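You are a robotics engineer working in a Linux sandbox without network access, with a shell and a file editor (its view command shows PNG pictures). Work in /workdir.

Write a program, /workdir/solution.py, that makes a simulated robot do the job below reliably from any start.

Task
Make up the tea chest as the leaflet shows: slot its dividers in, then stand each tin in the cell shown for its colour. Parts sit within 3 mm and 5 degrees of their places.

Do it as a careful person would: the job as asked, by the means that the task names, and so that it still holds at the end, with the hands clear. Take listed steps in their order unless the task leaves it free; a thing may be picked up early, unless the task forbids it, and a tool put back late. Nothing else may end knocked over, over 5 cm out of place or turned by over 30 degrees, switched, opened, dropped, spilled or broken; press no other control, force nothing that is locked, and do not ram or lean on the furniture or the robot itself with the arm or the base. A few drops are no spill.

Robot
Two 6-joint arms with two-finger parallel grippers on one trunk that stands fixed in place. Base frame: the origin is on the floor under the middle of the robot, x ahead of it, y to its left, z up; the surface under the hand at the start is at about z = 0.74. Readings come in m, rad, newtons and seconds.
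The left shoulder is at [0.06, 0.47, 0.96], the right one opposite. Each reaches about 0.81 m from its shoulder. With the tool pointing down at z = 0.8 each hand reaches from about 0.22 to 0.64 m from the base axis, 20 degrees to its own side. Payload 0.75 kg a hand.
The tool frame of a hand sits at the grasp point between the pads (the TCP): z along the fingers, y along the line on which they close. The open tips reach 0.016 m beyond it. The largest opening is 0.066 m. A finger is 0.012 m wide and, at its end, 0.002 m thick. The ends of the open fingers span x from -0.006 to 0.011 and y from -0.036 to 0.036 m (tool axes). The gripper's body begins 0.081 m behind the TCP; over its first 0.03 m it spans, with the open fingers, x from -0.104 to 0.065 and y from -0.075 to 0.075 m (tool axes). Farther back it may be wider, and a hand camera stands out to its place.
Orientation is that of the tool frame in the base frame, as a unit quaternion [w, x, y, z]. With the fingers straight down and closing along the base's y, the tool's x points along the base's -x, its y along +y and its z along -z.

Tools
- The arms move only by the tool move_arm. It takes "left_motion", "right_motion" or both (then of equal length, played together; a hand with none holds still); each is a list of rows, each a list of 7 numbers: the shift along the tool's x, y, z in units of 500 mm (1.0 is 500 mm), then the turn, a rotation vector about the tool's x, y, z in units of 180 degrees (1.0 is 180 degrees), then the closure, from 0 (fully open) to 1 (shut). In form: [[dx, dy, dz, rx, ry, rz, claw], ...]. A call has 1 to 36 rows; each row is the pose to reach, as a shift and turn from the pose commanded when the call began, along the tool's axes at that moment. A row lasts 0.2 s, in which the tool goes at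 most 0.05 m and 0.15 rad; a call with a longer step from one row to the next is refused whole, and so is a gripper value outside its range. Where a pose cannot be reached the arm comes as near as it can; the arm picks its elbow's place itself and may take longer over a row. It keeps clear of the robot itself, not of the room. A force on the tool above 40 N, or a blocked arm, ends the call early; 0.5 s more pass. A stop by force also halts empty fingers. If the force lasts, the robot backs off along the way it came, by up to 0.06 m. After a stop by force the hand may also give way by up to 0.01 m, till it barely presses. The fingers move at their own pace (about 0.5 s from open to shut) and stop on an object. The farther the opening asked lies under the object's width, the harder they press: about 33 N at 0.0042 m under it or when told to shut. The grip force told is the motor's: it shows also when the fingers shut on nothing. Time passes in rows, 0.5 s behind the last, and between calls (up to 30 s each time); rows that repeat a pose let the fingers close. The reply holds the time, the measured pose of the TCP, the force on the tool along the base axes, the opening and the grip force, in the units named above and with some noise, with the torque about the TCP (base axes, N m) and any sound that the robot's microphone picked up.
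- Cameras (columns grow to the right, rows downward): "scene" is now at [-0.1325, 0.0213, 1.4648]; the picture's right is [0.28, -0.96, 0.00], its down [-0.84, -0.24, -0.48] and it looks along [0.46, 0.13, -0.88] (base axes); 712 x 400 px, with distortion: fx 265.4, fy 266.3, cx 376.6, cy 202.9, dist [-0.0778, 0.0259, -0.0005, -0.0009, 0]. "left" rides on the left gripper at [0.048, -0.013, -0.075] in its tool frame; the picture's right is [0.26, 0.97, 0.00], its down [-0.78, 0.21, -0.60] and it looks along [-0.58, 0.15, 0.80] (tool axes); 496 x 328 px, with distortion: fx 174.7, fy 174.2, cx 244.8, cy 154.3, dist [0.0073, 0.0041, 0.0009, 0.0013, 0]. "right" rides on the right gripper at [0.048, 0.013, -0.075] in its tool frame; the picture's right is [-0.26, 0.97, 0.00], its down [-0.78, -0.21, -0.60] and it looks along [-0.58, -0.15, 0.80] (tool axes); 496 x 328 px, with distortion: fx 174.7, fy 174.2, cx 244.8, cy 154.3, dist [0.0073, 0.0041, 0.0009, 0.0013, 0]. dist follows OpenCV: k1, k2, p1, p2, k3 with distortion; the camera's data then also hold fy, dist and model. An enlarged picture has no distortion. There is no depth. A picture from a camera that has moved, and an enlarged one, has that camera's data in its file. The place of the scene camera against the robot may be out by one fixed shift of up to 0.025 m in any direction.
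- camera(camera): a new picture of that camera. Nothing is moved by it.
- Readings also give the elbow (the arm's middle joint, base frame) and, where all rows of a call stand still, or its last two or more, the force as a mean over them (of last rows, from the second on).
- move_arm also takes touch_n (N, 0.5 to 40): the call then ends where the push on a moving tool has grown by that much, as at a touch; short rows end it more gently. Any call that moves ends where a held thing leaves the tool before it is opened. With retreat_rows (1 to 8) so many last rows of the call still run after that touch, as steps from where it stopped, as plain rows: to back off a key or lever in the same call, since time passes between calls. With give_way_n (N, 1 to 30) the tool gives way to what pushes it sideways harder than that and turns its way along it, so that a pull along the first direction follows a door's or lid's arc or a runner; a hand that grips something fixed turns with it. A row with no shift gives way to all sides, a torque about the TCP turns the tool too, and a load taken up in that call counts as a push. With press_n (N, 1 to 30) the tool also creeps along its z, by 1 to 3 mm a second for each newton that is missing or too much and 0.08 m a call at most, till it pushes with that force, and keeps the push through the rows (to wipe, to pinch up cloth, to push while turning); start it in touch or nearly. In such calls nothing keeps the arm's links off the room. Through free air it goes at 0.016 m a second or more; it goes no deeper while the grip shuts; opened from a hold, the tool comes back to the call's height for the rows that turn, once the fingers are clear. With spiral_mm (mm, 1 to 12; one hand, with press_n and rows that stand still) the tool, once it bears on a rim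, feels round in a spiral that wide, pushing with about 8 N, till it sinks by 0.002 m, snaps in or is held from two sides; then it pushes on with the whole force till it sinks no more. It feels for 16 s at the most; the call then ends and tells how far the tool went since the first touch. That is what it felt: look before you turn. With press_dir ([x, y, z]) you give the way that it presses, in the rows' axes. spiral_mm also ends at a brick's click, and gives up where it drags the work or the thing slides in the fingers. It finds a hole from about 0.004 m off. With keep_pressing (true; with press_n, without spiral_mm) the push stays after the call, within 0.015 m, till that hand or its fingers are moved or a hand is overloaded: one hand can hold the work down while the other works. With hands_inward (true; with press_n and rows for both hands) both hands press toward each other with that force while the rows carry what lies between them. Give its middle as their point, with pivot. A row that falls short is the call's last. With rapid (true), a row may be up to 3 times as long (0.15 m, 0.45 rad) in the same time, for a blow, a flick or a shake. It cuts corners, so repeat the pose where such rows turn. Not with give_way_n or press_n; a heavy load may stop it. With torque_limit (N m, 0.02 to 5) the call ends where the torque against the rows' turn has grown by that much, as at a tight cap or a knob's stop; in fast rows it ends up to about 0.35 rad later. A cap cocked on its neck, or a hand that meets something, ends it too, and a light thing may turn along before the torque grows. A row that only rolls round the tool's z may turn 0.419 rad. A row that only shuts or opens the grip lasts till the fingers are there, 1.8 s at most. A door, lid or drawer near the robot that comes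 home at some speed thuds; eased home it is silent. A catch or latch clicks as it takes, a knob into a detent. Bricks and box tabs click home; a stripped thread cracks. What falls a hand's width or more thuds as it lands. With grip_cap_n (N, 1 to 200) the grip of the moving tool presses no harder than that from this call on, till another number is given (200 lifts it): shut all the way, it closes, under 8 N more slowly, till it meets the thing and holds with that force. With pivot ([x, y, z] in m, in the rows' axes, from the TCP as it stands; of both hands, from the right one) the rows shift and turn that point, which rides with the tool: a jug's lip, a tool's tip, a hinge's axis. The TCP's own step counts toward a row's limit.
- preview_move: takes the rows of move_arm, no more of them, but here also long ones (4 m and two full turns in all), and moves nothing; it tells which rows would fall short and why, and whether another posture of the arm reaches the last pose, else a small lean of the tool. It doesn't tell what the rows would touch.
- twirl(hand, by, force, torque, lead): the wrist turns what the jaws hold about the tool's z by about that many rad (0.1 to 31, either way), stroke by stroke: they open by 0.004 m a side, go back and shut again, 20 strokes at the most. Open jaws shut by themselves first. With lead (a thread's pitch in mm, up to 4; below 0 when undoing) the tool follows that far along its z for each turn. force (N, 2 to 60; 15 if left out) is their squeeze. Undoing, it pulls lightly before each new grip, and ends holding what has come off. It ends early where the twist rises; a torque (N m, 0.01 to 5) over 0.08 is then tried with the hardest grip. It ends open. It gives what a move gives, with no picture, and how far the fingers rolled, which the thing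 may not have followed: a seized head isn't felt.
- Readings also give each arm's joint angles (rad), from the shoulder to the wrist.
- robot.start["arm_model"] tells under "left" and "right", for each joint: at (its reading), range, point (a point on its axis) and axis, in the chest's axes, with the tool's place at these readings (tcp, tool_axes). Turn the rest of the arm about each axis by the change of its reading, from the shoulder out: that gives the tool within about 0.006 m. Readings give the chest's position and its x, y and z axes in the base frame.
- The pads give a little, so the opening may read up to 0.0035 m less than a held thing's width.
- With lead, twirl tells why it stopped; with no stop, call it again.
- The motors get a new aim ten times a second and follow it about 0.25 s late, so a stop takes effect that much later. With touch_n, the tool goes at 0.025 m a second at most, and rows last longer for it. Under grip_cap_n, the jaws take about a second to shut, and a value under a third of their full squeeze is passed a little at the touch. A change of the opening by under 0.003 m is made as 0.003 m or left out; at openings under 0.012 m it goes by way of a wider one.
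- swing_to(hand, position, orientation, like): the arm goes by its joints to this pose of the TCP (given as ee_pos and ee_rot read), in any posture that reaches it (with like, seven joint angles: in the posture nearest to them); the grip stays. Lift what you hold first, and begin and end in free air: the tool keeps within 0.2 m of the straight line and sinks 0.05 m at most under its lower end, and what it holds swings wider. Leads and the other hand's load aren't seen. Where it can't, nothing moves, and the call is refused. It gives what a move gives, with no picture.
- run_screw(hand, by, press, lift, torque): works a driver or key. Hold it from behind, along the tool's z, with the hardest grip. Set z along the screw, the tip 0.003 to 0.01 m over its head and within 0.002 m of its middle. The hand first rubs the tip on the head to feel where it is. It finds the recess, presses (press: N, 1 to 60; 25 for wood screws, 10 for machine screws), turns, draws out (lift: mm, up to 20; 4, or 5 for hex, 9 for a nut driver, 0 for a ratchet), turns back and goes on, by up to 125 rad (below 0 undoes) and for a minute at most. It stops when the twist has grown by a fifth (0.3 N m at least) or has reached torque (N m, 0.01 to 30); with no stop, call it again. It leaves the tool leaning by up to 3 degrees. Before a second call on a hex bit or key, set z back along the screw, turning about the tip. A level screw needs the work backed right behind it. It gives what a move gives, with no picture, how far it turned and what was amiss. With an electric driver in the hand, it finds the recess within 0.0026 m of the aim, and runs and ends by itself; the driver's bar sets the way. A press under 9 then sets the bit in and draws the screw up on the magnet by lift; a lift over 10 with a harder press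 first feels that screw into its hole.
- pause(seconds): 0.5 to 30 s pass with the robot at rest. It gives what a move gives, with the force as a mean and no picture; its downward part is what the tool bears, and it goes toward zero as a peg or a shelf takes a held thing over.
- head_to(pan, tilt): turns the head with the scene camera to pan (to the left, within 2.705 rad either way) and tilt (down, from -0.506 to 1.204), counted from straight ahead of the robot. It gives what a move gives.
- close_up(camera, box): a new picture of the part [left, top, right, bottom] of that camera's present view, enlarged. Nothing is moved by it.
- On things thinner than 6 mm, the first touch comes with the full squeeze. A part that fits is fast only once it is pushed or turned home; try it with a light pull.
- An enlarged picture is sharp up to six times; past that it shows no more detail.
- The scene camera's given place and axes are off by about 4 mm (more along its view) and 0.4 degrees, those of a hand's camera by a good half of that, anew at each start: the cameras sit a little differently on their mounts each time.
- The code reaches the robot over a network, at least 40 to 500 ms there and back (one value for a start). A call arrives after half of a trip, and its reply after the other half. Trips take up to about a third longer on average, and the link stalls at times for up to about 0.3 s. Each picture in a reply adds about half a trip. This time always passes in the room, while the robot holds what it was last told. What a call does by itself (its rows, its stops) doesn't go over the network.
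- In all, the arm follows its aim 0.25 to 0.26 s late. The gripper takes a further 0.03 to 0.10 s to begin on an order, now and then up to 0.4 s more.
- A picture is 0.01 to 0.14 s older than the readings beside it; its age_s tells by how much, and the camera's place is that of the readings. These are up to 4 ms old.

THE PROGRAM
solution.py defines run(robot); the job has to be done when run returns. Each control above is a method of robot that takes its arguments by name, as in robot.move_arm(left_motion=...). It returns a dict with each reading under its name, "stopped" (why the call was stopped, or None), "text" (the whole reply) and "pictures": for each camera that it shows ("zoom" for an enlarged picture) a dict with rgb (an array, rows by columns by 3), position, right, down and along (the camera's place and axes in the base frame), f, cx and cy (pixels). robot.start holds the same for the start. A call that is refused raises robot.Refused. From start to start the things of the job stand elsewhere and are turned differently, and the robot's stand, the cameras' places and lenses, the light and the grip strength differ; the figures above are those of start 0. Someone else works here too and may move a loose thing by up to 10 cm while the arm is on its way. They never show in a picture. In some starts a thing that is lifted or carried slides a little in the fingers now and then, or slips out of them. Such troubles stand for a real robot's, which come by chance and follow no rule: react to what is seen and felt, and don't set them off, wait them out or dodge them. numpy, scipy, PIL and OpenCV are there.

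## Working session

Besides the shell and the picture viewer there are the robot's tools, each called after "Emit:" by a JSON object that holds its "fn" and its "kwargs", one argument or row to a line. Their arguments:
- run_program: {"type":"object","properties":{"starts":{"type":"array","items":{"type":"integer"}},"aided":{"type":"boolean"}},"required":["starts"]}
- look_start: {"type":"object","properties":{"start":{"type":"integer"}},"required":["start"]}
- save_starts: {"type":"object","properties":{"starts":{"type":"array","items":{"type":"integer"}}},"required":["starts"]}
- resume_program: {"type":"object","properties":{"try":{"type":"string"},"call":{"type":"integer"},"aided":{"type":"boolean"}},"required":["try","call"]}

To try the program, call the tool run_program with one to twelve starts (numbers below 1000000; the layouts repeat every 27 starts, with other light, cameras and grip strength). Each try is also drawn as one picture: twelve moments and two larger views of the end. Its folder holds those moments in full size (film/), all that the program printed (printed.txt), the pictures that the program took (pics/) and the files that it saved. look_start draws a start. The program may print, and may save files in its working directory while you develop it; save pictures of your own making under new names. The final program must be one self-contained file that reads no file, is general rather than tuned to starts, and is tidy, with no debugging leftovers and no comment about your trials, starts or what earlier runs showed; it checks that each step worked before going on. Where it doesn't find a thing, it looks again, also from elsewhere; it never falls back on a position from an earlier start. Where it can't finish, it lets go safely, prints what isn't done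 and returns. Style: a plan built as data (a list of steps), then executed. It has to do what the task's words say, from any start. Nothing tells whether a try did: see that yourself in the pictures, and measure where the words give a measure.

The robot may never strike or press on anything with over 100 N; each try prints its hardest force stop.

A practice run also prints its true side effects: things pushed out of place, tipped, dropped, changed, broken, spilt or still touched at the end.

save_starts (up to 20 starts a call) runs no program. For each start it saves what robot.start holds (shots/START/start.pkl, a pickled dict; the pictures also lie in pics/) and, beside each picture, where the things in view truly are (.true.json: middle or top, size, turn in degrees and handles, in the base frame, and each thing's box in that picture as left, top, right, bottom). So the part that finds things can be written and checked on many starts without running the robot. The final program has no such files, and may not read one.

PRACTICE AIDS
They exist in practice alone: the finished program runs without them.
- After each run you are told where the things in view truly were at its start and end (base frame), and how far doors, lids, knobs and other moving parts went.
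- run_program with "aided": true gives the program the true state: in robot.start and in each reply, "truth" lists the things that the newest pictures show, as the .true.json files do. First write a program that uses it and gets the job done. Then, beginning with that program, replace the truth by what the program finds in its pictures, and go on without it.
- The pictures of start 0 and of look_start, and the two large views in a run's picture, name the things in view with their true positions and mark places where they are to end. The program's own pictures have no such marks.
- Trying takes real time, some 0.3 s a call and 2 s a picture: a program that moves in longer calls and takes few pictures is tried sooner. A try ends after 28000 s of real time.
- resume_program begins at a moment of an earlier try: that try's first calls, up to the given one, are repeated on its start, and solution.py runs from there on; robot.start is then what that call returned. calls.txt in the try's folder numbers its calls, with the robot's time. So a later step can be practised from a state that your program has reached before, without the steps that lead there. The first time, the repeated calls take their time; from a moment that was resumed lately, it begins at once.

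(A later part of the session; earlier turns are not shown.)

```bash
cd /workdir && cat src/g_job.py
```

```text
# ---------------------------------------------------------------- the job

WORK_AREA = box_points(np.array([0.17, 0.72, -0.55, 0.55, TABLE, TABLE + TIN_H]), 1)
LEAFLET_AREA = box_points(np.array([0.58, 0.85, -0.42, 0.52, TABLE, TABLE + 0.28]), 1)
DIVIDERS = ("long divider", "first short divider", "second short divider", "third short divider")


def level(pose, height=0.0):
    return on_table(pose.p[0], pose.p[1], pose.yaw, height)


def squared(hold):
    """A part's pose in the tool frame, brought into the plane between the pads."""
    hold = hold.turned(np.cross(hold.R[:, 1], Y) * np.sign(hold.R[1, 1]), PAD)
    return hold.shifted(-Y * hold.p[1])


def match(name, views, movers, freedoms, others=(), riders=(), least=0.42):
    """The fit of these bodies to the pictures; trouble if they don't show there."""
    fit = Fitter(views, movers, freedoms, others, riders).run()
    if fit.score < least or fit.count < 20:
        raise Trouble(f"the {name} is not where it was expected")
    return fit


class Job:
    """What is known of the table, and the things that can be done on it."""

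    def __init__(self, robot):
        self.robot = robot
        self.arms = [Arm(robot, "left"), Arm(robot, "right")]
        self.scene_shift, self.wide = np.zeros(3), None
        self.chest, self.layout = None, None
        self.loose, self.fitted = {}, {}

    # ------------------------------------------------------------ what stands where

    def inside(self, chest, kind=object):
        return [Body(shape, chest @ pose) for shape, pose in self.fitted.values() if isinstance(shape, kind)]

    def others(self, *but):
        return [body for name, body in self.loose.items() if name not in but] + [PLATE]

    def everything(self, *but):
        return self.others(*but) + [Body(CHEST, self.chest)] + self.inside(self.chest)

    def turn_head(self, pan, tilt):
        self.robot.head_to(pan=pan, tilt=tilt)
        self.wide = View(self.robot.camera(camera="scene")["pictures"]["scene"])

    def overhead(self, points):
        """An enlarged picture of these points from the scene camera, without the robot's own parts."""
        pixels = self.wide.project(points - self.scene_shift)
        half = self.wide.size / 2 * np.clip((np.ptp(pixels, axis=0) / self.wide.size).max(), 1 / 6, 1)
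        middle = np.clip((pixels.min(0) + pixels.max(0)) / 2, half, self.wide.size - half)
        box = [int(edge) for edge in np.r_[middle - half, middle + half]]
        view = View(self.robot.close_up(camera="scene", box=box)["pictures"]["zoom"], Pose(self.scene_shift))
        view.blank(box_points(np.array([0, 0.18, -0.6, 0.6, 0.83, 0.835]), 1))
        for arm in self.arms:
            if not arm.resting:
                view.blank_fingers(arm.tool, arm.opening)
                for part in HAND_BOXES:
                    view.blank(arm.tool(box_points(part, 1)), view.f[0] * 0.008)
        return view

    def find_chest(self, survey):
        """The chest as the scene camera sees it, turned the way that it was last known to be."""
        found, eye = survey.chest(), survey.view.pose.p
        if found.score < 0.12:
            raise Trouble("the chest is not in view")
        pose = found.pose
        if self.chest is not None and abs(wrap(pose.yaw - self.chest.yaw)) > np.pi / 2:
            pose = spun(pose, np.pi)
        depth = 0.02 if self.chest is None else 0.002
        freedoms = np.vstack([anywhere(pose.p, 0.005, 0.3 * DEG), swivels(pose.p, Z * 2 * DEG),
                              slides(unit(pose.p - eye) * depth)])
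        return match("chest", [survey.view], [Body(CHEST, pose)], freedoms, riders=self.inside(pose)).move @ pose

    def clear_view(self):
        for arm in self.arms:
            arm.park()
        if self.wide is None:
            self.turn_head(0.0, 0.9)
        return Survey(self.overhead(WORK_AREA))

    def survey(self):
        """Finds the chest and everything that is not in it yet."""
        survey = self.clear_view()
        self.chest = level(self.find_chest(survey))
        held = [arm.held for arm in self.arms]
        racked = {name: body for name, body in zip(DIVIDERS, RACKED) if name not in [*self.fitted, *held]}
        if racked:
            found = survey.stand(racked.values())
            if found.score < 0.25:
                raise Trouble("the dividers are not in view")
            self.loose["stand"] = Body(STAND, found.pose)
            self.loose.update({name: Body(shape, found.pose @ pose) for name, (shape, pose) in racked.items()})
        leaflet = self.loose["leaflet"].pose
        allowed = LEAFLET.distance(leaflet.inv()(GRID.reshape(-1, 3))).reshape(GRID.shape[:2]) > 0.018
        for colour, shape in TINS.items():
            name = colour + " tin"
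            if name not in [*self.fitted, *held]:
                found = survey.tin(colour, allowed)
                if found.score < 0.2:
                    raise Trouble(f"the {name} is not in view")
                self.loose[name] = Body(shape, found.pose)

    def read_leaflet(self):
        self.clear_view()
        survey = Survey(self.overhead(LEAFLET_AREA))
        found = survey.leaflet()
        layout, miss = survey.layout(found.pose)
        if found.score < 0.3 or miss > 0.55:
            raise Trouble("the leaflet cannot be read")
        self.loose["leaflet"], self.layout = Body(LEAFLET, found.pose), layout

    # ------------------------------------------------------------ getting the hands' bearings

    def viewpoints(self, arm):
        """Poses from which a hand's camera has the chest in full view from different sides."""
        away = self.chest.p - arm.chain.shoulder
        for swing, slant in ((-40, 35), (0, 12), (45, 35), (0, 48)):
            for extra in range(0, 40, 4):
                heading = np.arctan2(away[1], away[0]) + swing * DEG
                sight = hand_axes(heading, (slant + extra) * DEG)[:, 2]
                R = hand_axes(heading, (slant + extra - 17) * DEG)
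                pose = Pose(self.chest.p + Z * 0.03 - sight * 0.2 / sight[2] ** 2 * -sight[2] - R @ arm.mount.p, R)
                if arm.strain(pose) < 3 and pose.p[0] > 0.16:
                    yield pose
                    break

    def label_side(self, view, chest):
        """Evidence that the label is on the chest's -y wall (above 0) or on its +y wall (below 0)."""
        evidence = 0.0
        for side in (-1, 1):
            points = chest([(x, side * CHEST_W / 2, 0.026) for x in (-0.08, -0.06, 0.06, 0.08, -0.03, -0.01, 0.01, 0.03)])
            pixels, rays = view.project(points), unit(points - view.pose.p)
            reach = cast(view.pose.p, rays, [Body(CHEST, chest)] + self.others())[0]
            seen = view.shows(pixels) & (reach > np.linalg.norm(points - view.pose.p, axis=1) - 0.002)
            if -side * (rays @ chest.R[:, 1]).mean() > 0.2 and seen[:4].sum() > 1 and seen[4:].sum() > 2:
                redness = tone(view.sample(pixels) + 4)[:, 0]
                greener = np.median(redness[:4][seen[:4]]) - np.median(redness[4:][seen[4:]])
                evidence -= side * np.clip(greener / 0.12 - 1, -1, 1)
        return evidence

    def take_bearings(self):
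        """Looks at the chest with all cameras, and works out their errors and those of the joints' readings."""
        self.chest, self.scene_shift = None, np.zeros(3)
        survey = self.clear_view()
        first = self.find_chest(survey)
        self.chest, sights = level(first), []
        evidence = self.label_side(survey.view, first)
        for arm in self.arms:
            for pose in list(self.viewpoints(arm)):
                arm.travel(pose)
                view = arm.look()
                known = sum(sight[0] is arm for sight in sights)
                if not known:
                    arm.find_mount(view)
                roll = swivels(arm.tool.p, arm.tool.R[:, 2] * (1.5 if known else 5) * DEG)
                freedoms = np.vstack([anywhere(arm.tool.p, 0.004 if known else 0.01, 1.3 * DEG), roll])
                fit = Fitter([view], [Body(CHEST, self.chest)], freedoms).run(seeds=500, keep=6)
                if fit.score > 0.55 and fit.count > 100:
                    evidence += self.label_side(view, fit.move @ self.chest)
                    sights.append((arm, arm.q, arm.tool.inv() @ fit.move @ self.chest))
                    self.reconcile(first, sights)
            arm.park()
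        if any(sum(sight[0] is arm for sight in sights) < 2 for arm in self.arms) or self.reconcile(first, sights) > 3:
            raise Trouble("the hands' cameras do not agree on where the chest is")
        if abs(evidence) < 0.5:
            raise Trouble("the chest's label is not in view")
        self.scene_shift = self.chest.p - first.p
        self.chest = spun(self.chest, 0 if evidence > 0 else np.pi)

    def reconcile(self, first, sights):
        """Sets the joints' offsets and the chest's pose that suit all sights best; gives the worst miss."""
        likely = np.tile([0.01, 0.01, 0.01, 0.025, 0.025, 0.08], 2)

        def misses(x):
            chest, out = on_table(*x[12:]), []
            for arm, q, in_hand in sights:
                seen = arm.chain.forward(q + x[:12].reshape(2, 6)[self.arms.index(arm)])[0] @ in_hand
                out += [(seen.p - chest.p) / (0.6 * MM), turn_vector(seen.R @ chest.R.T) / (0.25 * DEG)]
            return np.r_[x[:12] / likely, (x[12:14] - first.p[:2]) / 0.015, wrap(x[14] - first.yaw) / (0.6 * DEG),
                         np.concatenate(out)]

        start = np.r_[self.arms[0].offsets, self.arms[1].offsets, self.chest.p[:2], self.chest.yaw]
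        result = least_squares(misses, start, x_scale=0.01)
        self.arms[0].offsets, self.arms[1].offsets = result.x[:12].reshape(2, 6)
        self.chest = on_table(*result.x[12:])
        return np.abs(result.fun[15:]).max()

    # ------------------------------------------------------------ taking and carrying

    def go(self, arm, goal):
        """Brings one arm to a pose over the table, the other one being out of the way."""
        for other in self.arms:
            if other is not arm:
                other.park()
        points, leaflet = hand_points(WIDEST), [self.loose["leaflet"]]
        if any(clearance(pose(points), leaflet) < 0.004 for pose in arm.route(arm.tool, goal)[:-1]):
            for end in (arm.tool, goal):
                arm.travel(end.shifted(leaflet[0].pose.R[:, 1] * -0.07))
        arm.travel(goal)

    def sight_loose(self, arm, name):
        """Where the hand's camera sees a part that stands on the table or in the stand."""
        view, (shape, pose) = arm.look(), self.loose[name]
        blur = anywhere(arm.tool.p, 1.2 * MM, 0.3 * DEG)
        if isinstance(shape, Tin):
            freedoms = np.vstack([blur, slides(X * 0.008, Y * 0.008)])
            return match(name, [view], [Body(shape, pose)], freedoms, self.everything(name)).move @ pose
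        group = ["stand"] + [other for other in DIVIDERS if other in self.loose]
        freedoms = np.vstack([blur, along_table(self.loose["stand"].pose.p, 0.006, 2 * DEG)])
        move = match("stand", [view], [self.loose[n] for n in group], freedoms, self.everything(*group)).move
        for member in group:
            shape, pose = self.loose[member]
            self.loose[member] = Body(shape, level(move @ pose, pose.p[2] - TABLE))
            if member == name:
                part = Body(shape, move @ pose)
        along, across, _ = part.pose.R.T
        freedoms = np.vstack([slides(along * 2 * MM, across * 0.4 * MM), swivels(part.pose.p, along * 1.5 * DEG, Z * 0.4 * DEG)])
        return match(name, [view], [part], freedoms, self.everything(name)).move @ part.pose

    def take(self, name, leg):
        arm, shape = leg.arm, self.loose[name].shape
        handling, part = HANDLING[shape], leg.source
        self.loose[name] = Body(shape, part)
        arm.claw = 0.0
        self.go(arm, carried(part).shifted(Z * -0.025) @ leg.hold.inv())
        part = self.sight_loose(arm, name)
        goal = part @ leg.hold.inv()
        if handling.pick_opening < WIDEST:
            arm.grip(handling.pick_opening)
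        arm.follow(goal.shifted(Z * 0.035), goal.shifted(Z * 0.02), pace=0.01)
        arm.follow(goal.shifted(Z * 0.006), pace=0.005)
        arm.follow(goal, pace=0.003)
        if arm.tool.gap(goal)[0] > 0.005:
            raise Trouble(f"the fingers did not get round the {name}")
        arm.grip(0.0)
        arm.held, arm.hold = name, squared(arm.tool.inv() @ part)
        del self.loose[name]
        self.check_grip(arm)
        arm.follow(arm.tool.shifted(Z * 0.02), pace=0.004, free=False)
        arm.follow(arm.tool.shifted(Z * (TABLE + CARRY - (arm.tool @ arm.hold).p[2])))
        self.check_grip(arm)

    def check_grip(self, arm):
        width = HANDLING[SHAPES[arm.held]].width
        if not max(width - 0.005, 0.0015) < arm.opening < width + 0.0015:
            name, arm.held = arm.held, None
            raise Trouble(f"the {name} is not in the fingers")

    def observe(self, arm, slide, twist):
        """Where the hand's camera sees the chest; also finds how the part sits in the fingers."""
        self.check_grip(arm)
        held = Body(SHAPES[arm.held], arm.tool @ squared(arm.hold))
        view = arm.look()
        chest = self.sight_chest(arm, view, [held])
        above = self.overhead(chest(box_points(np.array([-0.125, 0.125, -0.075, 0.075, 0, 0.13]), 1)))
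        freedoms = anywhere(chest.p, 0.003, 0.4 * DEG)
        fit = Fitter([above], [Body(CHEST, chest)], freedoms, [held] + self.others(), self.inside(chest)).run()
        above.pose = fit.move.inv() @ above.pose
        views = [above, view] if fit.score > 0.45 and fit.count > 60 else [view]
        x, y, z = arm.tool.R.T
        freedoms = np.vstack([slides(x * slide, y * 0.5 * MM, z * slide),
                              swivels(arm.tool(PAD), x * 0.4 * DEG, y * twist, z * 0.2 * DEG)])
        around = [Body(CHEST, chest)] + self.inside(chest) + self.others()
        arm.hold = arm.tool.inv() @ match(arm.held, views, [held], freedoms, around, least=0.35).move @ held.pose
        return chest

    def show(self, arm, over):
        """Holds the part over the chest, its side to the scene camera as far as can be, and sees how it sits."""
        tool, sight = over @ arm.hold.inv(), unit((over.p - self.wide.pose.p) * [1, 1, 0])
        options = [tool.turned(Z * angle * DEG, tool(PAD)) for angle in range(-75, 76, 15)]

        def drawback(pose):
            edge_on = max(0.75 - abs(sight @ pose.R[:, 1]), 0)
            cramped = clearance(pose(hand_points(WIDEST)), [self.loose["leaflet"]]) < 0.005
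            return arm.strain(pose) + 20 * edge_on + pose.gap(tool)[1] + 100 * cramped

        self.go(arm, min(options, key=drawback))
        self.observe(arm, 0.004, 4 * DEG)

    def sight_chest(self, arm, view, others=()):
        freedoms = np.vstack([anywhere(arm.tool.p, 0.8 * MM, 0.25 * DEG), along_table(self.chest.p, 0.003, 1 * DEG)])
        movers = [Body(CHEST, self.chest)] + self.inside(self.chest, Blocks)
        chest = match("chest", [view], movers, freedoms, [*others, *self.others()],
                      self.inside(self.chest, Tin)).move @ self.chest
        self.chest = level(chest)
        return chest

    def let_go(self, arm):
        arm.grip(HANDLING[SHAPES[arm.held]].release_opening)
        arm.held = None
        arm.follow(arm.tool.shifted(Z * 0.025), pace=0.005, free=False)
        arm.follow(arm.tool.shifted(Z * 0.03))

    # ------------------------------------------------------------ putting in

    def enter(self, arm, above, within):
        """Lowers the part into an opening; where it meets the edge, lifts it a little and tries again."""
        for dx, dy in ((0, 0), (0, 0), (1, 1), (-1, -1), (1, -1), (-1, 1)):
            shift = np.array([dx, dy, 0]) * 0.7 * MM
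            arm.follow(above.shifted(shift + Z * 0.006), pace=0.005)
            arm.follow(above.shifted(shift), pace=0.003)
            arm.follow(within.shifted(shift), pace=0.002, free=False)
            if arm.tool.p[2] - within.p[2] < 0.0035:
                return
            arm.follow(above.shifted(Z * 0.012), pace=0.005, free=False)
        raise Trouble(f"the {arm.held} does not go in")

    def press_home(self, arm, home):
        """Pushes the part straight down from where it is to its seat."""
        for share in (0.45, 0.7, 1.0):
            goal = Pose(arm.tool.p + Z * share * (home.p[2] - MM - arm.tool.p[2]), home.R)
            arm.follow(goal, pace=0.003, free=False)
            if arm.tool.p[2] - goal.p[2] > 0.0045:
                raise Trouble(f"the {arm.held} sticks on its way down")

    def slot(self, arm, place):
        """Lowers one end of the divider into its groove, then the other, and pushes it home."""
        half = SHAPES[arm.held].length / 2
        end = np.sign(arm.hold.inv()(PAD)[0])
        corner = X * end * half

        def tool(depth, gap, rise):
            part = Pose().turned(Y * end * rise / (2 * half), corner)
            return chest @ place @ part.shifted(X * end * (0.5 * MM - gap) + Z * (BOARD_H - depth)) @ arm.hold.inv()

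        chest = self.chest
        self.show(arm, carried(chest @ place))
        self.go(arm, carried(chest @ place) @ arm.hold.inv())
        arm.follow(tool(-0.018, 1.8 * MM, 0.009))
        chest = self.observe(arm, 0.6 * MM, 0.5 * DEG)
        self.enter(arm, tool(-0.003, 1.8 * MM, 0.009), tool(0.006, 1.8 * MM, 0.009))
        arm.follow(tool(0.006, -1.5 * MM, 0.009), pace=0.001, free=False)
        arm.follow(tool(0.008, -1.5 * MM, 0), pace=0.001, free=False)
        self.press_home(arm, tool(BOARD_H, 0, 0))

    def lower(self, arm, place):
        """Lowers the tin into its cell."""
        def tool(height):
            return (chest @ place).shifted(Z * height) @ arm.hold.inv()

        self.go(arm, carried(self.chest @ place) @ arm.hold.inv())
        chest = self.observe(arm, 0.003, 3 * DEG)
        self.enter(arm, tool(BOARD_H + 0.004), tool(BOARD_H - 0.008))
        self.press_home(arm, tool(0))

    def set_down(self, arm, spot):
        name = arm.held
        self.go(arm, carried(spot) @ arm.hold.inv())
        self.check_grip(arm)
        arm.follow(spot.shifted(Z * 0.012) @ arm.hold.inv())
        arm.follow(spot.shifted(Z * -0.001) @ arm.hold.inv(), pace=0.002, free=False)
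        self.loose[name] = Body(SHAPES[name], level(arm.tool @ arm.hold))
        self.let_go(arm)

    def confirm(self, arm, name, place):
        """Checks with the hand's camera that the part sits in its place."""
        arm.grip(WIDEST)
        view = arm.look()
        chest = self.sight_chest(arm, view, [Body(SHAPES[name], self.chest @ place)])
        part = Body(SHAPES[name], chest @ place)
        around = [Body(CHEST, chest)] + self.inside(chest)
        fit = match(name, [view], [part], anywhere(part.pose.p, 1.5 * MM, 1 * DEG), around, least=0.3)
        far, angle = part.pose.gap(fit.move @ part.pose)
        if far > 2.8 * MM or angle > 4 * DEG:
            raise Trouble(f"the {name} is not seated")
        self.fitted[name] = Body(part.shape, place)

    def put_in(self, name, place):
        shape = SHAPES[name]
        while True:
            leg = first_leg(self.arms, shape, self.loose[name].pose, self.chest @ place, self.everything(name))
            self.take(name, leg)
            if leg.target.p[2] > TABLE + FLOOR / 2:
                break
            self.set_down(leg.arm, leg.target)
        place = self.chest.inv() @ leg.target
        (self.lower if isinstance(shape, Tin) else self.slot)(leg.arm, place)
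        self.let_go(leg.arm)
        self.confirm(leg.arm, name, place)

    def recover(self):
        for arm in self.arms:
            if not arm.resting:
                arm.follow(arm.tool.shifted(Z * max(0.002, TABLE + CARRY + TIN_H - arm.tool.p[2])), pace=0.006, free=False)


SHAPES = {**{name: body.shape for name, body in zip(DIVIDERS, RACKED)},
          **{colour + " tin": shape for colour, shape in TINS.items()}}


def run(robot):
    job = Job(robot)
    job.take_bearings()
    job.read_leaflet()
    job.survey()
    steps = [(DIVIDERS[0], Pose(Z * FLOOR))]
    steps += [(name, Pose((x, 0, FLOOR), turn(Z * np.pi / 2))) for name, x in zip(DIVIDERS[1:], (-PITCH, 0, PITCH))]
    tins = [(colour + " tin", Pose(cell + Z * FLOOR)) for colour, cell in zip(job.layout, CELLS)]
    steps += sorted(tins, key=lambda step: -hardship(job.arms, SHAPES[step[0]], step[1], [job.chest])[0])
    for name, place in steps:
        job.put_in(name, place)
    job.clear_view()
```

```bash
cd /workdir && cat src/c_vision.py src/d_arm.py
```

```text
# ---------------------------------------------------------------- pictures and model fitting

class View:
    """A picture with its camera; mend is a correction of the camera's given pose."""

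    def __init__(self, picture, mend=None):
        self.rgb = np.asarray(picture["rgb"])
        self.smooth = cv2.GaussianBlur(self.rgb.astype(np.float32), (0, 0), 0.8)
        axes = np.c_[picture["right"], picture["down"], picture["along"]]
        self.given = Pose(picture["position"], Rotation.from_matrix(axes).as_matrix())
        self.pose = self.given if mend is None else mend @ self.given
        self.f = np.array([picture["f"], picture.get("fy", picture["f"])], float)
        self.c = np.array([picture["cx"], picture["cy"]], float)
        self.dist = np.array(picture.get("dist", np.zeros(5)), float)
        self.size = np.array(self.rgb.shape[1::-1])
        self.clear = np.ones(self.rgb.shape[:2], np.uint8)

    def project(self, points):
        local = self.pose.inv()(points)
        depth = np.maximum(local[..., 2], 0.004)
        x, y = local[..., 0] / depth, local[..., 1] / depth
        k1, k2, p1, p2, _ = self.dist
        r2 = np.minimum(x * x + y * y, 4.0)
        gain = 1 + k1 * r2 + k2 * r2 * r2
        bent = [x * gain + 2 * p1 * x * y + p2 * (r2 + 2 * x * x), y * gain + p1 * (r2 + 2 * y * y) + 2 * p2 * x * y]
        return np.stack(bent, -1) * self.f + self.c

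    def sample(self, pixels, image=None):
        pixels = np.asarray(pixels, np.float32)
        flat = pixels.reshape(-1, 2)
        grid = np.resize(flat, (len(flat) // 4096 + 1, 4096, 2))
        values = cv2.remap(self.smooth if image is None else image, grid, None, cv2.INTER_LINEAR,
                           borderMode=cv2.BORDER_REPLICATE)
        return values.reshape(-1, *values.shape[2:])[:len(flat)].reshape(*pixels.shape[:-1], *values.shape[2:])

    def shows(self, pixels):
        inside = ((pixels > 2) & (pixels < self.size - 3)).all(-1)
        index = np.clip(np.round(pixels), 0, self.size - 1).astype(int)
        return inside & (self.clear[index[..., 1], index[..., 0]] > 0)

    def blank(self, points, margin=0):
        """Leave the outline of these points out of the picture."""
        hull = cv2.convexHull(np.clip(self.project(points), -8000, 8000).astype(np.int32))
        cv2.fillConvexPoly(self.clear, hull, 0)
        if margin:
            cv2.polylines(self.clear, [hull], True, 0, int(2 * margin))

    def blank_fingers(self, tool, opening):
        for side in (-1, 1):
            sections = tool(finger_sections(opening, side))
            for a, b in zip(sections, sections[1:]):
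                self.blank(np.vstack([a, b]), self.f[0] * 0.012)


def slides(*moves):
    """Freedoms of a fit: each a likely shift, as rows of (shift, turn about the base's origin)."""
    return np.array([np.r_[move, 0, 0, 0] for move in moves])


def swivels(about, *turns):
    return np.array([np.r_[np.cross(about, vector), vector] for vector in turns])


def anywhere(about, shift, angle):
    return np.vstack([slides(*np.eye(3) * shift), swivels(about, *np.eye(3) * angle)])


def along_table(about, shift, angle):
    return np.vstack([slides(X * shift, Y * shift), swivels(about, Z * angle)])


def visible_edges(view, movers, others, spacing):
    """Edge points of the movers that stand clear in the view, with the colour step expected across each."""
    eye = view.pose.p
    parts = []
    for shape, pose in movers:
        points, directions, serial = shape.edges(pose.inv()(eye))
        parts.append((pose(points), directions @ pose.R.T, serial))
    points, directions, serial = (np.concatenate(column) for column in zip(*parts))
    pixels = view.project(points)
    tangent = view.project(points + MM * directions) - pixels
    stride = np.ceil(spacing / np.maximum(np.linalg.norm(tangent, axis=1), 0.2)).astype(int)
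    keep = view.shows(pixels) & (serial % stride == 0) & ((points - eye) @ view.pose.R[:, 2] > 0.02)
    points, directions, pixels, tangent = points[keep], directions[keep], pixels[keep], unit(tangent[keep])
    if not len(points):
        return points, pixels, pixels, points
    rays, reach = unit(points - eye), np.linalg.norm(points - eye, axis=1)
    across = unit(np.cross(rays, directions))
    normal = np.c_[-tangent[:, 1], tangent[:, 0]]
    gain = ((view.project(points + 0.1 * MM * across) - pixels) * normal).sum(1) / (0.1 * MM)
    probes = points + np.array([-2.6, -0.4, 0.4, 2.6])[:, None, None] * across / gain[:, None]
    depth, face, colour = (v.reshape(4, len(points), *v.shape[1:])
                           for v in cast(eye, unit(probes - eye).reshape(-1, 3), list(movers) + list(others)))
    slack = 1.5 * MM + 4 / np.abs(gain)
    keep = ((face[1] != face[2]) & (face[0] == face[1]) & (face[2] == face[3])
            & (np.abs(np.minimum(depth[1], depth[2]) - reach) < slack))
    return points[keep], pixels[keep], normal[keep], (colour[2] - colour[1])[keep]


def edge_profiles(view, pixels, normal, expected, steps):
    """How much the picture looks like the expected edge at each step along the normals, from 0 to 1."""
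    tangent = np.c_[normal[:, 1], -normal[:, 0]]
    line = pixels[:, None] + steps[:, None] * normal[:, None]
    colour = sum(view.sample(line + k * tangent[:, None]) for k in (-1.2, 0, 1.2)) / 3
    slope = np.gradient(colour, steps, axis=1)
    size = np.linalg.norm(slope, axis=2)
    trust = np.minimum(np.linalg.norm(expected, axis=1) * 1.5, 0.6)[:, None]
    signed = np.einsum("nsc,nc->ns", slope, unit(expected))
    tint = np.abs(slope @ unit(np.array([1.0, 0.0, -1.0])))
    raw = np.maximum(trust * signed + (1 - trust) * size, 0) + 0.5 * tint
    peak = np.zeros_like(raw, bool)
    peak[:, 1:-1] = (raw[:, 1:-1] > raw[:, :-2]) & (raw[:, 1:-1] >= raw[:, 2:])
    before, after = np.roll(raw, 1, 1), np.roll(raw, -1, 1)
    place = steps + (steps[1] - steps[0]) * np.clip(
        0.5 * (before - after) / np.minimum(before + after - 2 * raw, -1e-6), -0.5, 0.5)
    contrast = raw / (colour.mean(2) + 40)
    strength = contrast ** 2 / (contrast ** 2 + 0.055 ** 2)
    return np.where(peak & view.shows(line), strength, 0), place


Fit = namedtuple("Fit", "move score count spread")


class Fitter:
    """Finds the rigid move, within given freedoms, that lays bodies' edges onto pictures."""

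    def __init__(self, views, movers, freedoms, others=(), riders=()):
        self.views, self.movers, self.others, self.riders = views, movers, list(others), list(riders)
        self.about = movers[0].pose.p
        self.freedoms = np.array(freedoms, float)
        self.freedoms[:, :3] += np.cross(self.freedoms[:, 3:], self.about)

    def move(self, amounts):
        twist = amounts @ self.freedoms
        R = turn(twist[3:])
        return Pose(self.about + twist[:3] - R @ self.about, R)

    def measure(self, amounts, steps, spacing, views):
        """Edge profiles round the moved bodies, and how the freedoms shift the edges along them."""
        move = self.move(amounts)
        movers, riders = ([Body(shape, move @ pose) for shape, pose in group] for group in (self.movers, self.riders))
        parts = [(np.zeros((0, len(amounts))), np.zeros((0, len(steps))), np.zeros((0, len(steps))))]
        for view in views:
            points, pixels, normal, expected = visible_edges(view, movers, riders + self.others, spacing)
            if len(points):
                drift = self.freedoms[:, None, :3] + np.cross(self.freedoms[:, None, 3:], points - move(self.about))
                slope = ((view.project(points + 1e-3 * drift) - pixels) * normal).sum(2).T * 1e3
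                parts.append((slope, *edge_profiles(view, pixels, normal, expected, steps)))
        return [np.vstack(column) for column in zip(*parts)]

    def search(self, seeds, keep):
        """The most promising rough alignments, from many random beginnings."""
        count = len(self.freedoms)
        start, steps = np.zeros(count), np.arange(-40.0, 41.0)
        slope, strength, _ = self.measure(start, steps, 5.0, self.views[:1])
        if len(slope) < 12:
            return [start]
        rows = np.arange(len(slope))
        amounts = np.random.default_rng(0).standard_normal((seeds, count))
        amounts[0] = 0
        products = (slope[:, :, None] * slope[:, None]).reshape(len(slope), -1)
        for blur in (4.0, 2.2, 1.2):
            mass = gaussian_filter1d(strength ** 2, blur, axis=1, mode="constant") * blur * 2.5
            pull = gaussian_filter1d(strength ** 2 * steps, blur, axis=1, mode="constant") * blur * 2.5 / (mass + 1e-9)
            for _ in range(6):
                index = np.clip(np.round(amounts @ slope.T + 40), 0, 80).astype(int)
                weight = mass[rows, index] / (mass[rows, index] + 0.3)
                normal = (weight @ products).reshape(seeds, count, count) + np.eye(count) * 4 * blur ** 2
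                amounts = np.linalg.solve(normal, ((weight * pull[rows, index]) @ slope)[..., None])[..., 0]
        shifts = amounts @ slope.T
        score = np.minimum(mass, 1)[rows, np.clip(np.round(shifts + 40), 0, 80).astype(int)].mean(1)
        chosen = []
        for k in np.argsort(0.002 * (amounts ** 2).sum(1) - score):
            if all(np.sqrt(((shifts[k] - shifts[j]) ** 2).mean()) > 1.5 for j in chosen):
                chosen.append(k)
            if len(chosen) == keep:
                break
        return amounts[chosen]

    def refine(self, amounts, widths, views):
        count, steps = len(amounts), np.arange(-9.0, 9.1, 0.5)
        for stage in widths:
            slope, strength, place = self.measure(amounts, steps, 3.0, views)
            if len(slope) < 8:
                return amounts, Fit(self.move(amounts), 0.0, len(slope), None)
            rows, change = np.arange(len(slope)), np.zeros(count)
            for width in stage:
                for _ in range(3):
                    miss = place - (slope @ change)[:, None]
                    liking = strength / (1 + (miss / width) ** 2) ** 2
                    best = liking.argmax(1)
                    weight = liking[rows, best] * strength[rows, best]
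                    normal = slope.T @ (slope * weight[:, None]) + np.eye(count)
                    change = np.linalg.solve(normal, slope.T @ (weight * place[rows, best]) - amounts)
            amounts = amounts + change
        score = (strength * np.exp(-0.5 * (miss / 0.9) ** 2)).max(1).mean()
        spread = self.freedoms.T @ np.linalg.inv(normal) @ self.freedoms
        return amounts, Fit(self.move(amounts), score, len(slope), spread)

    def run(self, seeds=150, keep=3):
        """Search in the first view, then refine in all of them."""
        starts = self.search(seeds, keep) if seeds else [np.zeros(len(self.freedoms))]
        tries = [self.refine(start, [(3, 2), (1.5, 1.2)], self.views[:1]) for start in starts]
        most = max(fit.count for _, fit in tries) + 1
        amounts, _ = max(tries, key=lambda t: t[1].score * (t[1].count / most) ** 0.5 - 0.002 * t[0] @ t[0])
        return self.refine(amounts, [(3, 2), (1.5, 1.0)], self.views)[1]


# ---------------------------------------------------------------- arms

class Chain:
    """The six joints of one arm."""

    def __init__(self, model, trunk):
        self.real = real = [i for i, axis in enumerate(model["axis"]) if np.linalg.norm(axis) > 0.5]
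        self.home, self.limits = np.array(model["at"])[real], np.array(model["range"])[real]
        self.points = trunk(np.array(model["point"])[real])
        self.axes = unit(np.array(model["axis"])[real]) @ trunk.R.T
        self.tool = trunk @ Pose(model["tcp"], Rotation.from_matrix(np.transpose(model["tool_axes"])).as_matrix())
        self.shoulder = self.points[1]
        self.wrist = self.tool.inv()(self.points[4])

    def forward(self, q):
        """The tool's pose and its Jacobian."""
        R, t = np.eye(3), np.zeros(3)
        points, axes = np.empty((6, 3)), np.empty((6, 3))
        for i in range(6):
            points[i], axes[i] = R @ self.points[i] + t, R @ self.axes[i]
            step = turn(axes[i] * (q[i] - self.home[i]))
            R, t = step @ R, step @ (t - points[i]) + points[i]
        tool = Pose(t, R) @ self.tool
        return tool, np.vstack([np.cross(axes, tool.p - points).T, axes.T])

    def inverse(self, goal, near=None):
        """Joint angles for a pose, found from those given or from the start's posture."""
        q = self.guess(goal) if near is None else np.array(near, float)
        for _ in range(25):
            tool, jacobian = self.forward(q)
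            miss = np.r_[goal.p - tool.p, turn_vector(goal.R @ tool.R.T)]
            if np.abs(miss).max() < 2e-6:
                break
            step = np.linalg.solve(jacobian.T @ jacobian + 1e-7 * np.eye(6), jacobian.T @ miss)
            q += step * min(1.0, 0.4 / np.abs(step).max())
        if near is None:
            q[5] = wrap(q[5])
        return q

    def guess(self, goal):
        q = self.home.copy()
        here, there = self.points[4] - self.shoulder, goal(self.wrist) - self.shoulder
        q[0] += wrap(np.arctan2(there[1], there[0]) - np.arctan2(here[1], here[0])) * self.axes[0, 2]
        rest = self.forward(q)[0].R.T @ goal.R
        q[5] += np.arctan2(rest[1, 0] - rest[0, 1], rest[0, 0] + rest[1, 1]) * (self.axes[5] @ self.tool.R[:, 2])
        return q

    def stretch(self, goal):
        return np.linalg.norm(goal(self.wrist) - self.shoulder)


def finger_outline(opening):
    """Points on the fingertips' outline as their own camera sees it, and points just inside them."""
    edge, inner = [], []
    for side in (-1, 1):
        tip, root = finger_sections(opening, side)[:2]
        for a, b, count in ((tip[3], root[3], 14), (tip[0], root[0], 14), (tip[0], tip[2], 3)):
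            points = np.linspace(a, b, count + 2)[1:-1]
            edge.append(np.stack([points, points + MM * unit(b - a)], 1))
            inner += [(tip.mean(0) + root.mean(0)) / 2] * count
    return np.vstack(edge), np.array(inner)


MOUNTS = {"left": Pose((0.0477, -0.0127, -0.0747), turn((-0.54377, -0.41822, 1.26341))),
          "right": Pose((0.0477, 0.0127, -0.0747), turn((-0.44843, -0.58231, 1.75917)))}
REACH = 0.592


class Arm:
    """One arm with its hand and camera. Poses are true ones: the readings' errors are taken out."""

    def __init__(self, robot, side):
        self.robot, self.side = robot, side
        trunk = Pose(robot.start["chest position"], np.transpose(robot.start["chest axes"]))
        self.chain = Chain(robot.start["arm_model"][side], trunk)
        self.rest = Pose(self.chain.shoulder + [0.19, np.copysign(0.08, self.chain.shoulder[1]), 0.12], hand_axes(0))
        self.mount, self.offsets = MOUNTS[side], np.zeros(6)
        self.q, self.aim, self.adrift, self.resting = self.chain.home, self.chain.home, True, False
        self.sag, self.play_width = np.array([[0, -16, -8, 0, 0, 0], [5.5, 12, 8, 3, 1.5, 5]]) * 0.001
        self.claw, self.opening = 0.0, WIDEST
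        self.held, self.hold = None, None

    @property
    def tool(self):
        return self.chain.forward(self.q + self.offsets)[0]

    def read(self, reply):
        quaternion = np.roll(reply[self.side + "_ee_rot"], -1)
        pose = Pose(reply[self.side + "_ee_pos"], Rotation.from_quat(quaternion).as_matrix())
        self.q = self.chain.inverse(pose, np.array(reply[self.side + "_joint angles"])[self.chain.real])
        self.opening = reply[self.side + "_opening"]

    def look(self):
        view = View(self.robot.camera(camera=self.side)["pictures"][self.side])
        self.q = self.chain.inverse(view.pose @ MOUNTS[self.side].inv(), self.q)
        view.pose = self.tool @ self.mount
        view.blank_fingers(self.tool, self.opening)
        return view

    def find_mount(self, view):
        """Works out where the camera sits from the outline of its own fingers."""
        edge, inner = (self.tool(points) for points in finger_outline(self.opening))
        pixels = view.project(edge)
        normal = unit(pixels[:, 1] - pixels[:, 0])[:, ::-1] * [-1, 1]
        normal *= np.sign(((pixels[:, 0] - view.project(inner)) * normal).sum(1))[:, None]
        grey, best = view.smooth.mean(2), np.zeros(3)
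        lattice = np.stack(np.meshgrid(*[np.arange(-10, 11)] * 3), -1).reshape(-1, 3) * [1, 1, 2] @ view.pose.R.T
        for step, probe, full in ((0.7 * MM, 1.5, 40), (0.12 * MM, 0.8, 120)):
            shifts = best + lattice * step
            pixels = view.project(edge[:, 0] - shifts[:, None])
            rise = view.sample(pixels + probe * normal, grey) - view.sample(pixels - probe * normal, grey)
            best = shifts[np.tanh(rise / full).mean(1).argmax()]
        self.mount = self.mount.shifted(best @ self.tool.R)
        view.pose = self.tool @ self.mount

    def strain(self, goal):
        """How awkward a pose is for the arm; infinite where it is out of reach."""
        stretch = self.chain.stretch(goal)
        if not 0.2 < stretch < REACH:
            return np.inf
        q = self.chain.inverse(goal)
        spare = np.minimum(q - self.chain.limits[:, 0], self.chain.limits[:, 1] - q)
        if (spare < [0.1, 0.04, 0.1, 0.3, 0.1, 0.3]).any() or q[4] < 0.2:
            return np.inf
        return (max(stretch - 0.5, 0) / 0.06) ** 2 + 0.12 * q[5] ** 2 + 0.5 * q[3] ** 2

    def send(self, aims):
        """Commands the joints through these angles, in as few calls as the rows allow."""
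        while aims:
            back, rows = self.chain.forward(self.aim)[0].inv(), []
            for aim in aims[:36]:
                step = back @ self.chain.forward(aim)[0]
                if rows and np.linalg.norm(turn_vector(step.R)) > 2.6:
                    break
                rows.append([*(step.p / 0.5), *(turn_vector(step.R) / np.pi), self.claw])
            reply = self.robot.move_arm(**{self.side + "_motion": np.array(rows).tolist()})
            self.aim, aims, self.resting = aims[len(rows) - 1], aims[len(rows):], False
            self.read(reply)
            if reply["stopped"] or np.abs(self.aim - self.q).max() > 0.15:
                self.aim, self.adrift = self.q, True
                raise Trouble(f"the {self.side} arm was stopped: {reply['stopped']}")

    def play(self, path, free=True):
        """Takes the joints along a path, each commanded ahead by what its friction holds it back."""
        at, mark, lead, aims = self.q, self.q, self.aim - self.q, []
        way = np.zeros(6)
        for q in path:
            moving = np.abs(q - mark) > 0.0012
            way, mark = np.where(moving, np.sign(q - mark), way), np.where(moving, q, mark)
            edge = self.sag + way * self.play_width
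            wanted = np.where(moving & (np.abs(lead - edge) > 0.004), edge, lead)
            if np.abs(wanted - lead).max() > 0.008 and np.abs(q - at).max() < 0.04:
                aims.append(at + wanted)
            at, lead = q, wanted
            aims.append(at + lead)
        self.send(aims)
        if free and not self.adrift:
            surprise = np.abs(way) * (self.aim - self.q - self.sag - way * self.play_width)
            self.sag = self.sag + 0.25 * surprise
            self.play_width = np.maximum(self.play_width + 0.12 * way * surprise, 0)

    def follow(self, *goals, pace=0.012, free=True):
        """Moves the tool in straight lines through the goals."""
        here, q, path = self.tool, self.q + self.offsets, []
        for goal in goals:
            far, angle = here.gap(goal)
            count = int(max(far / pace, angle / min(4 * pace, 0.1))) + 1
            for k in range(1, count + 1):
                q = self.chain.inverse(here.towards(goal, k / count), q)
                path.append(q - self.offsets)
            here = goal
        self.play(path, free)

    def route(self, start, goal):
        """Poses along the straight line to a goal, the hand turning the way that the wrist can."""
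        first, last = self.chain.inverse(start), self.chain.inverse(goal)
        count = int(max(start.gap(goal)[0] / 0.035, np.abs(last - first)[[0, 3, 4, 5]].sum() / 0.11)) + 1
        return [Pose(start.p + share * (goal.p - start.p), self.chain.forward(first + share * (last - first))[0].R)
                for share in np.arange(1, count + 1) / count]

    def travel(self, goal):
        self.follow(*self.route(self.tool, goal), pace=0.04)

    def grip(self, opening):
        self.claw = 1 - opening / WIDEST
        self.send([self.aim] * 2)

    def park(self):
        """Takes the arm out of the way; a swing by the joints pins down what is commanded."""
        if not self.resting and self.aim is not self.chain.home:
            self.travel(self.rest)
        if self.adrift:
            quaternion = np.roll(Rotation.from_matrix(self.rest.R).as_quat(), 1)
            self.aim = self.chain.inverse(self.rest)
            self.read(self.robot.swing_to(hand=self.side, position=self.rest.p.tolist(), orientation=quaternion.tolist()))
        self.adrift, self.resting = False, True
```

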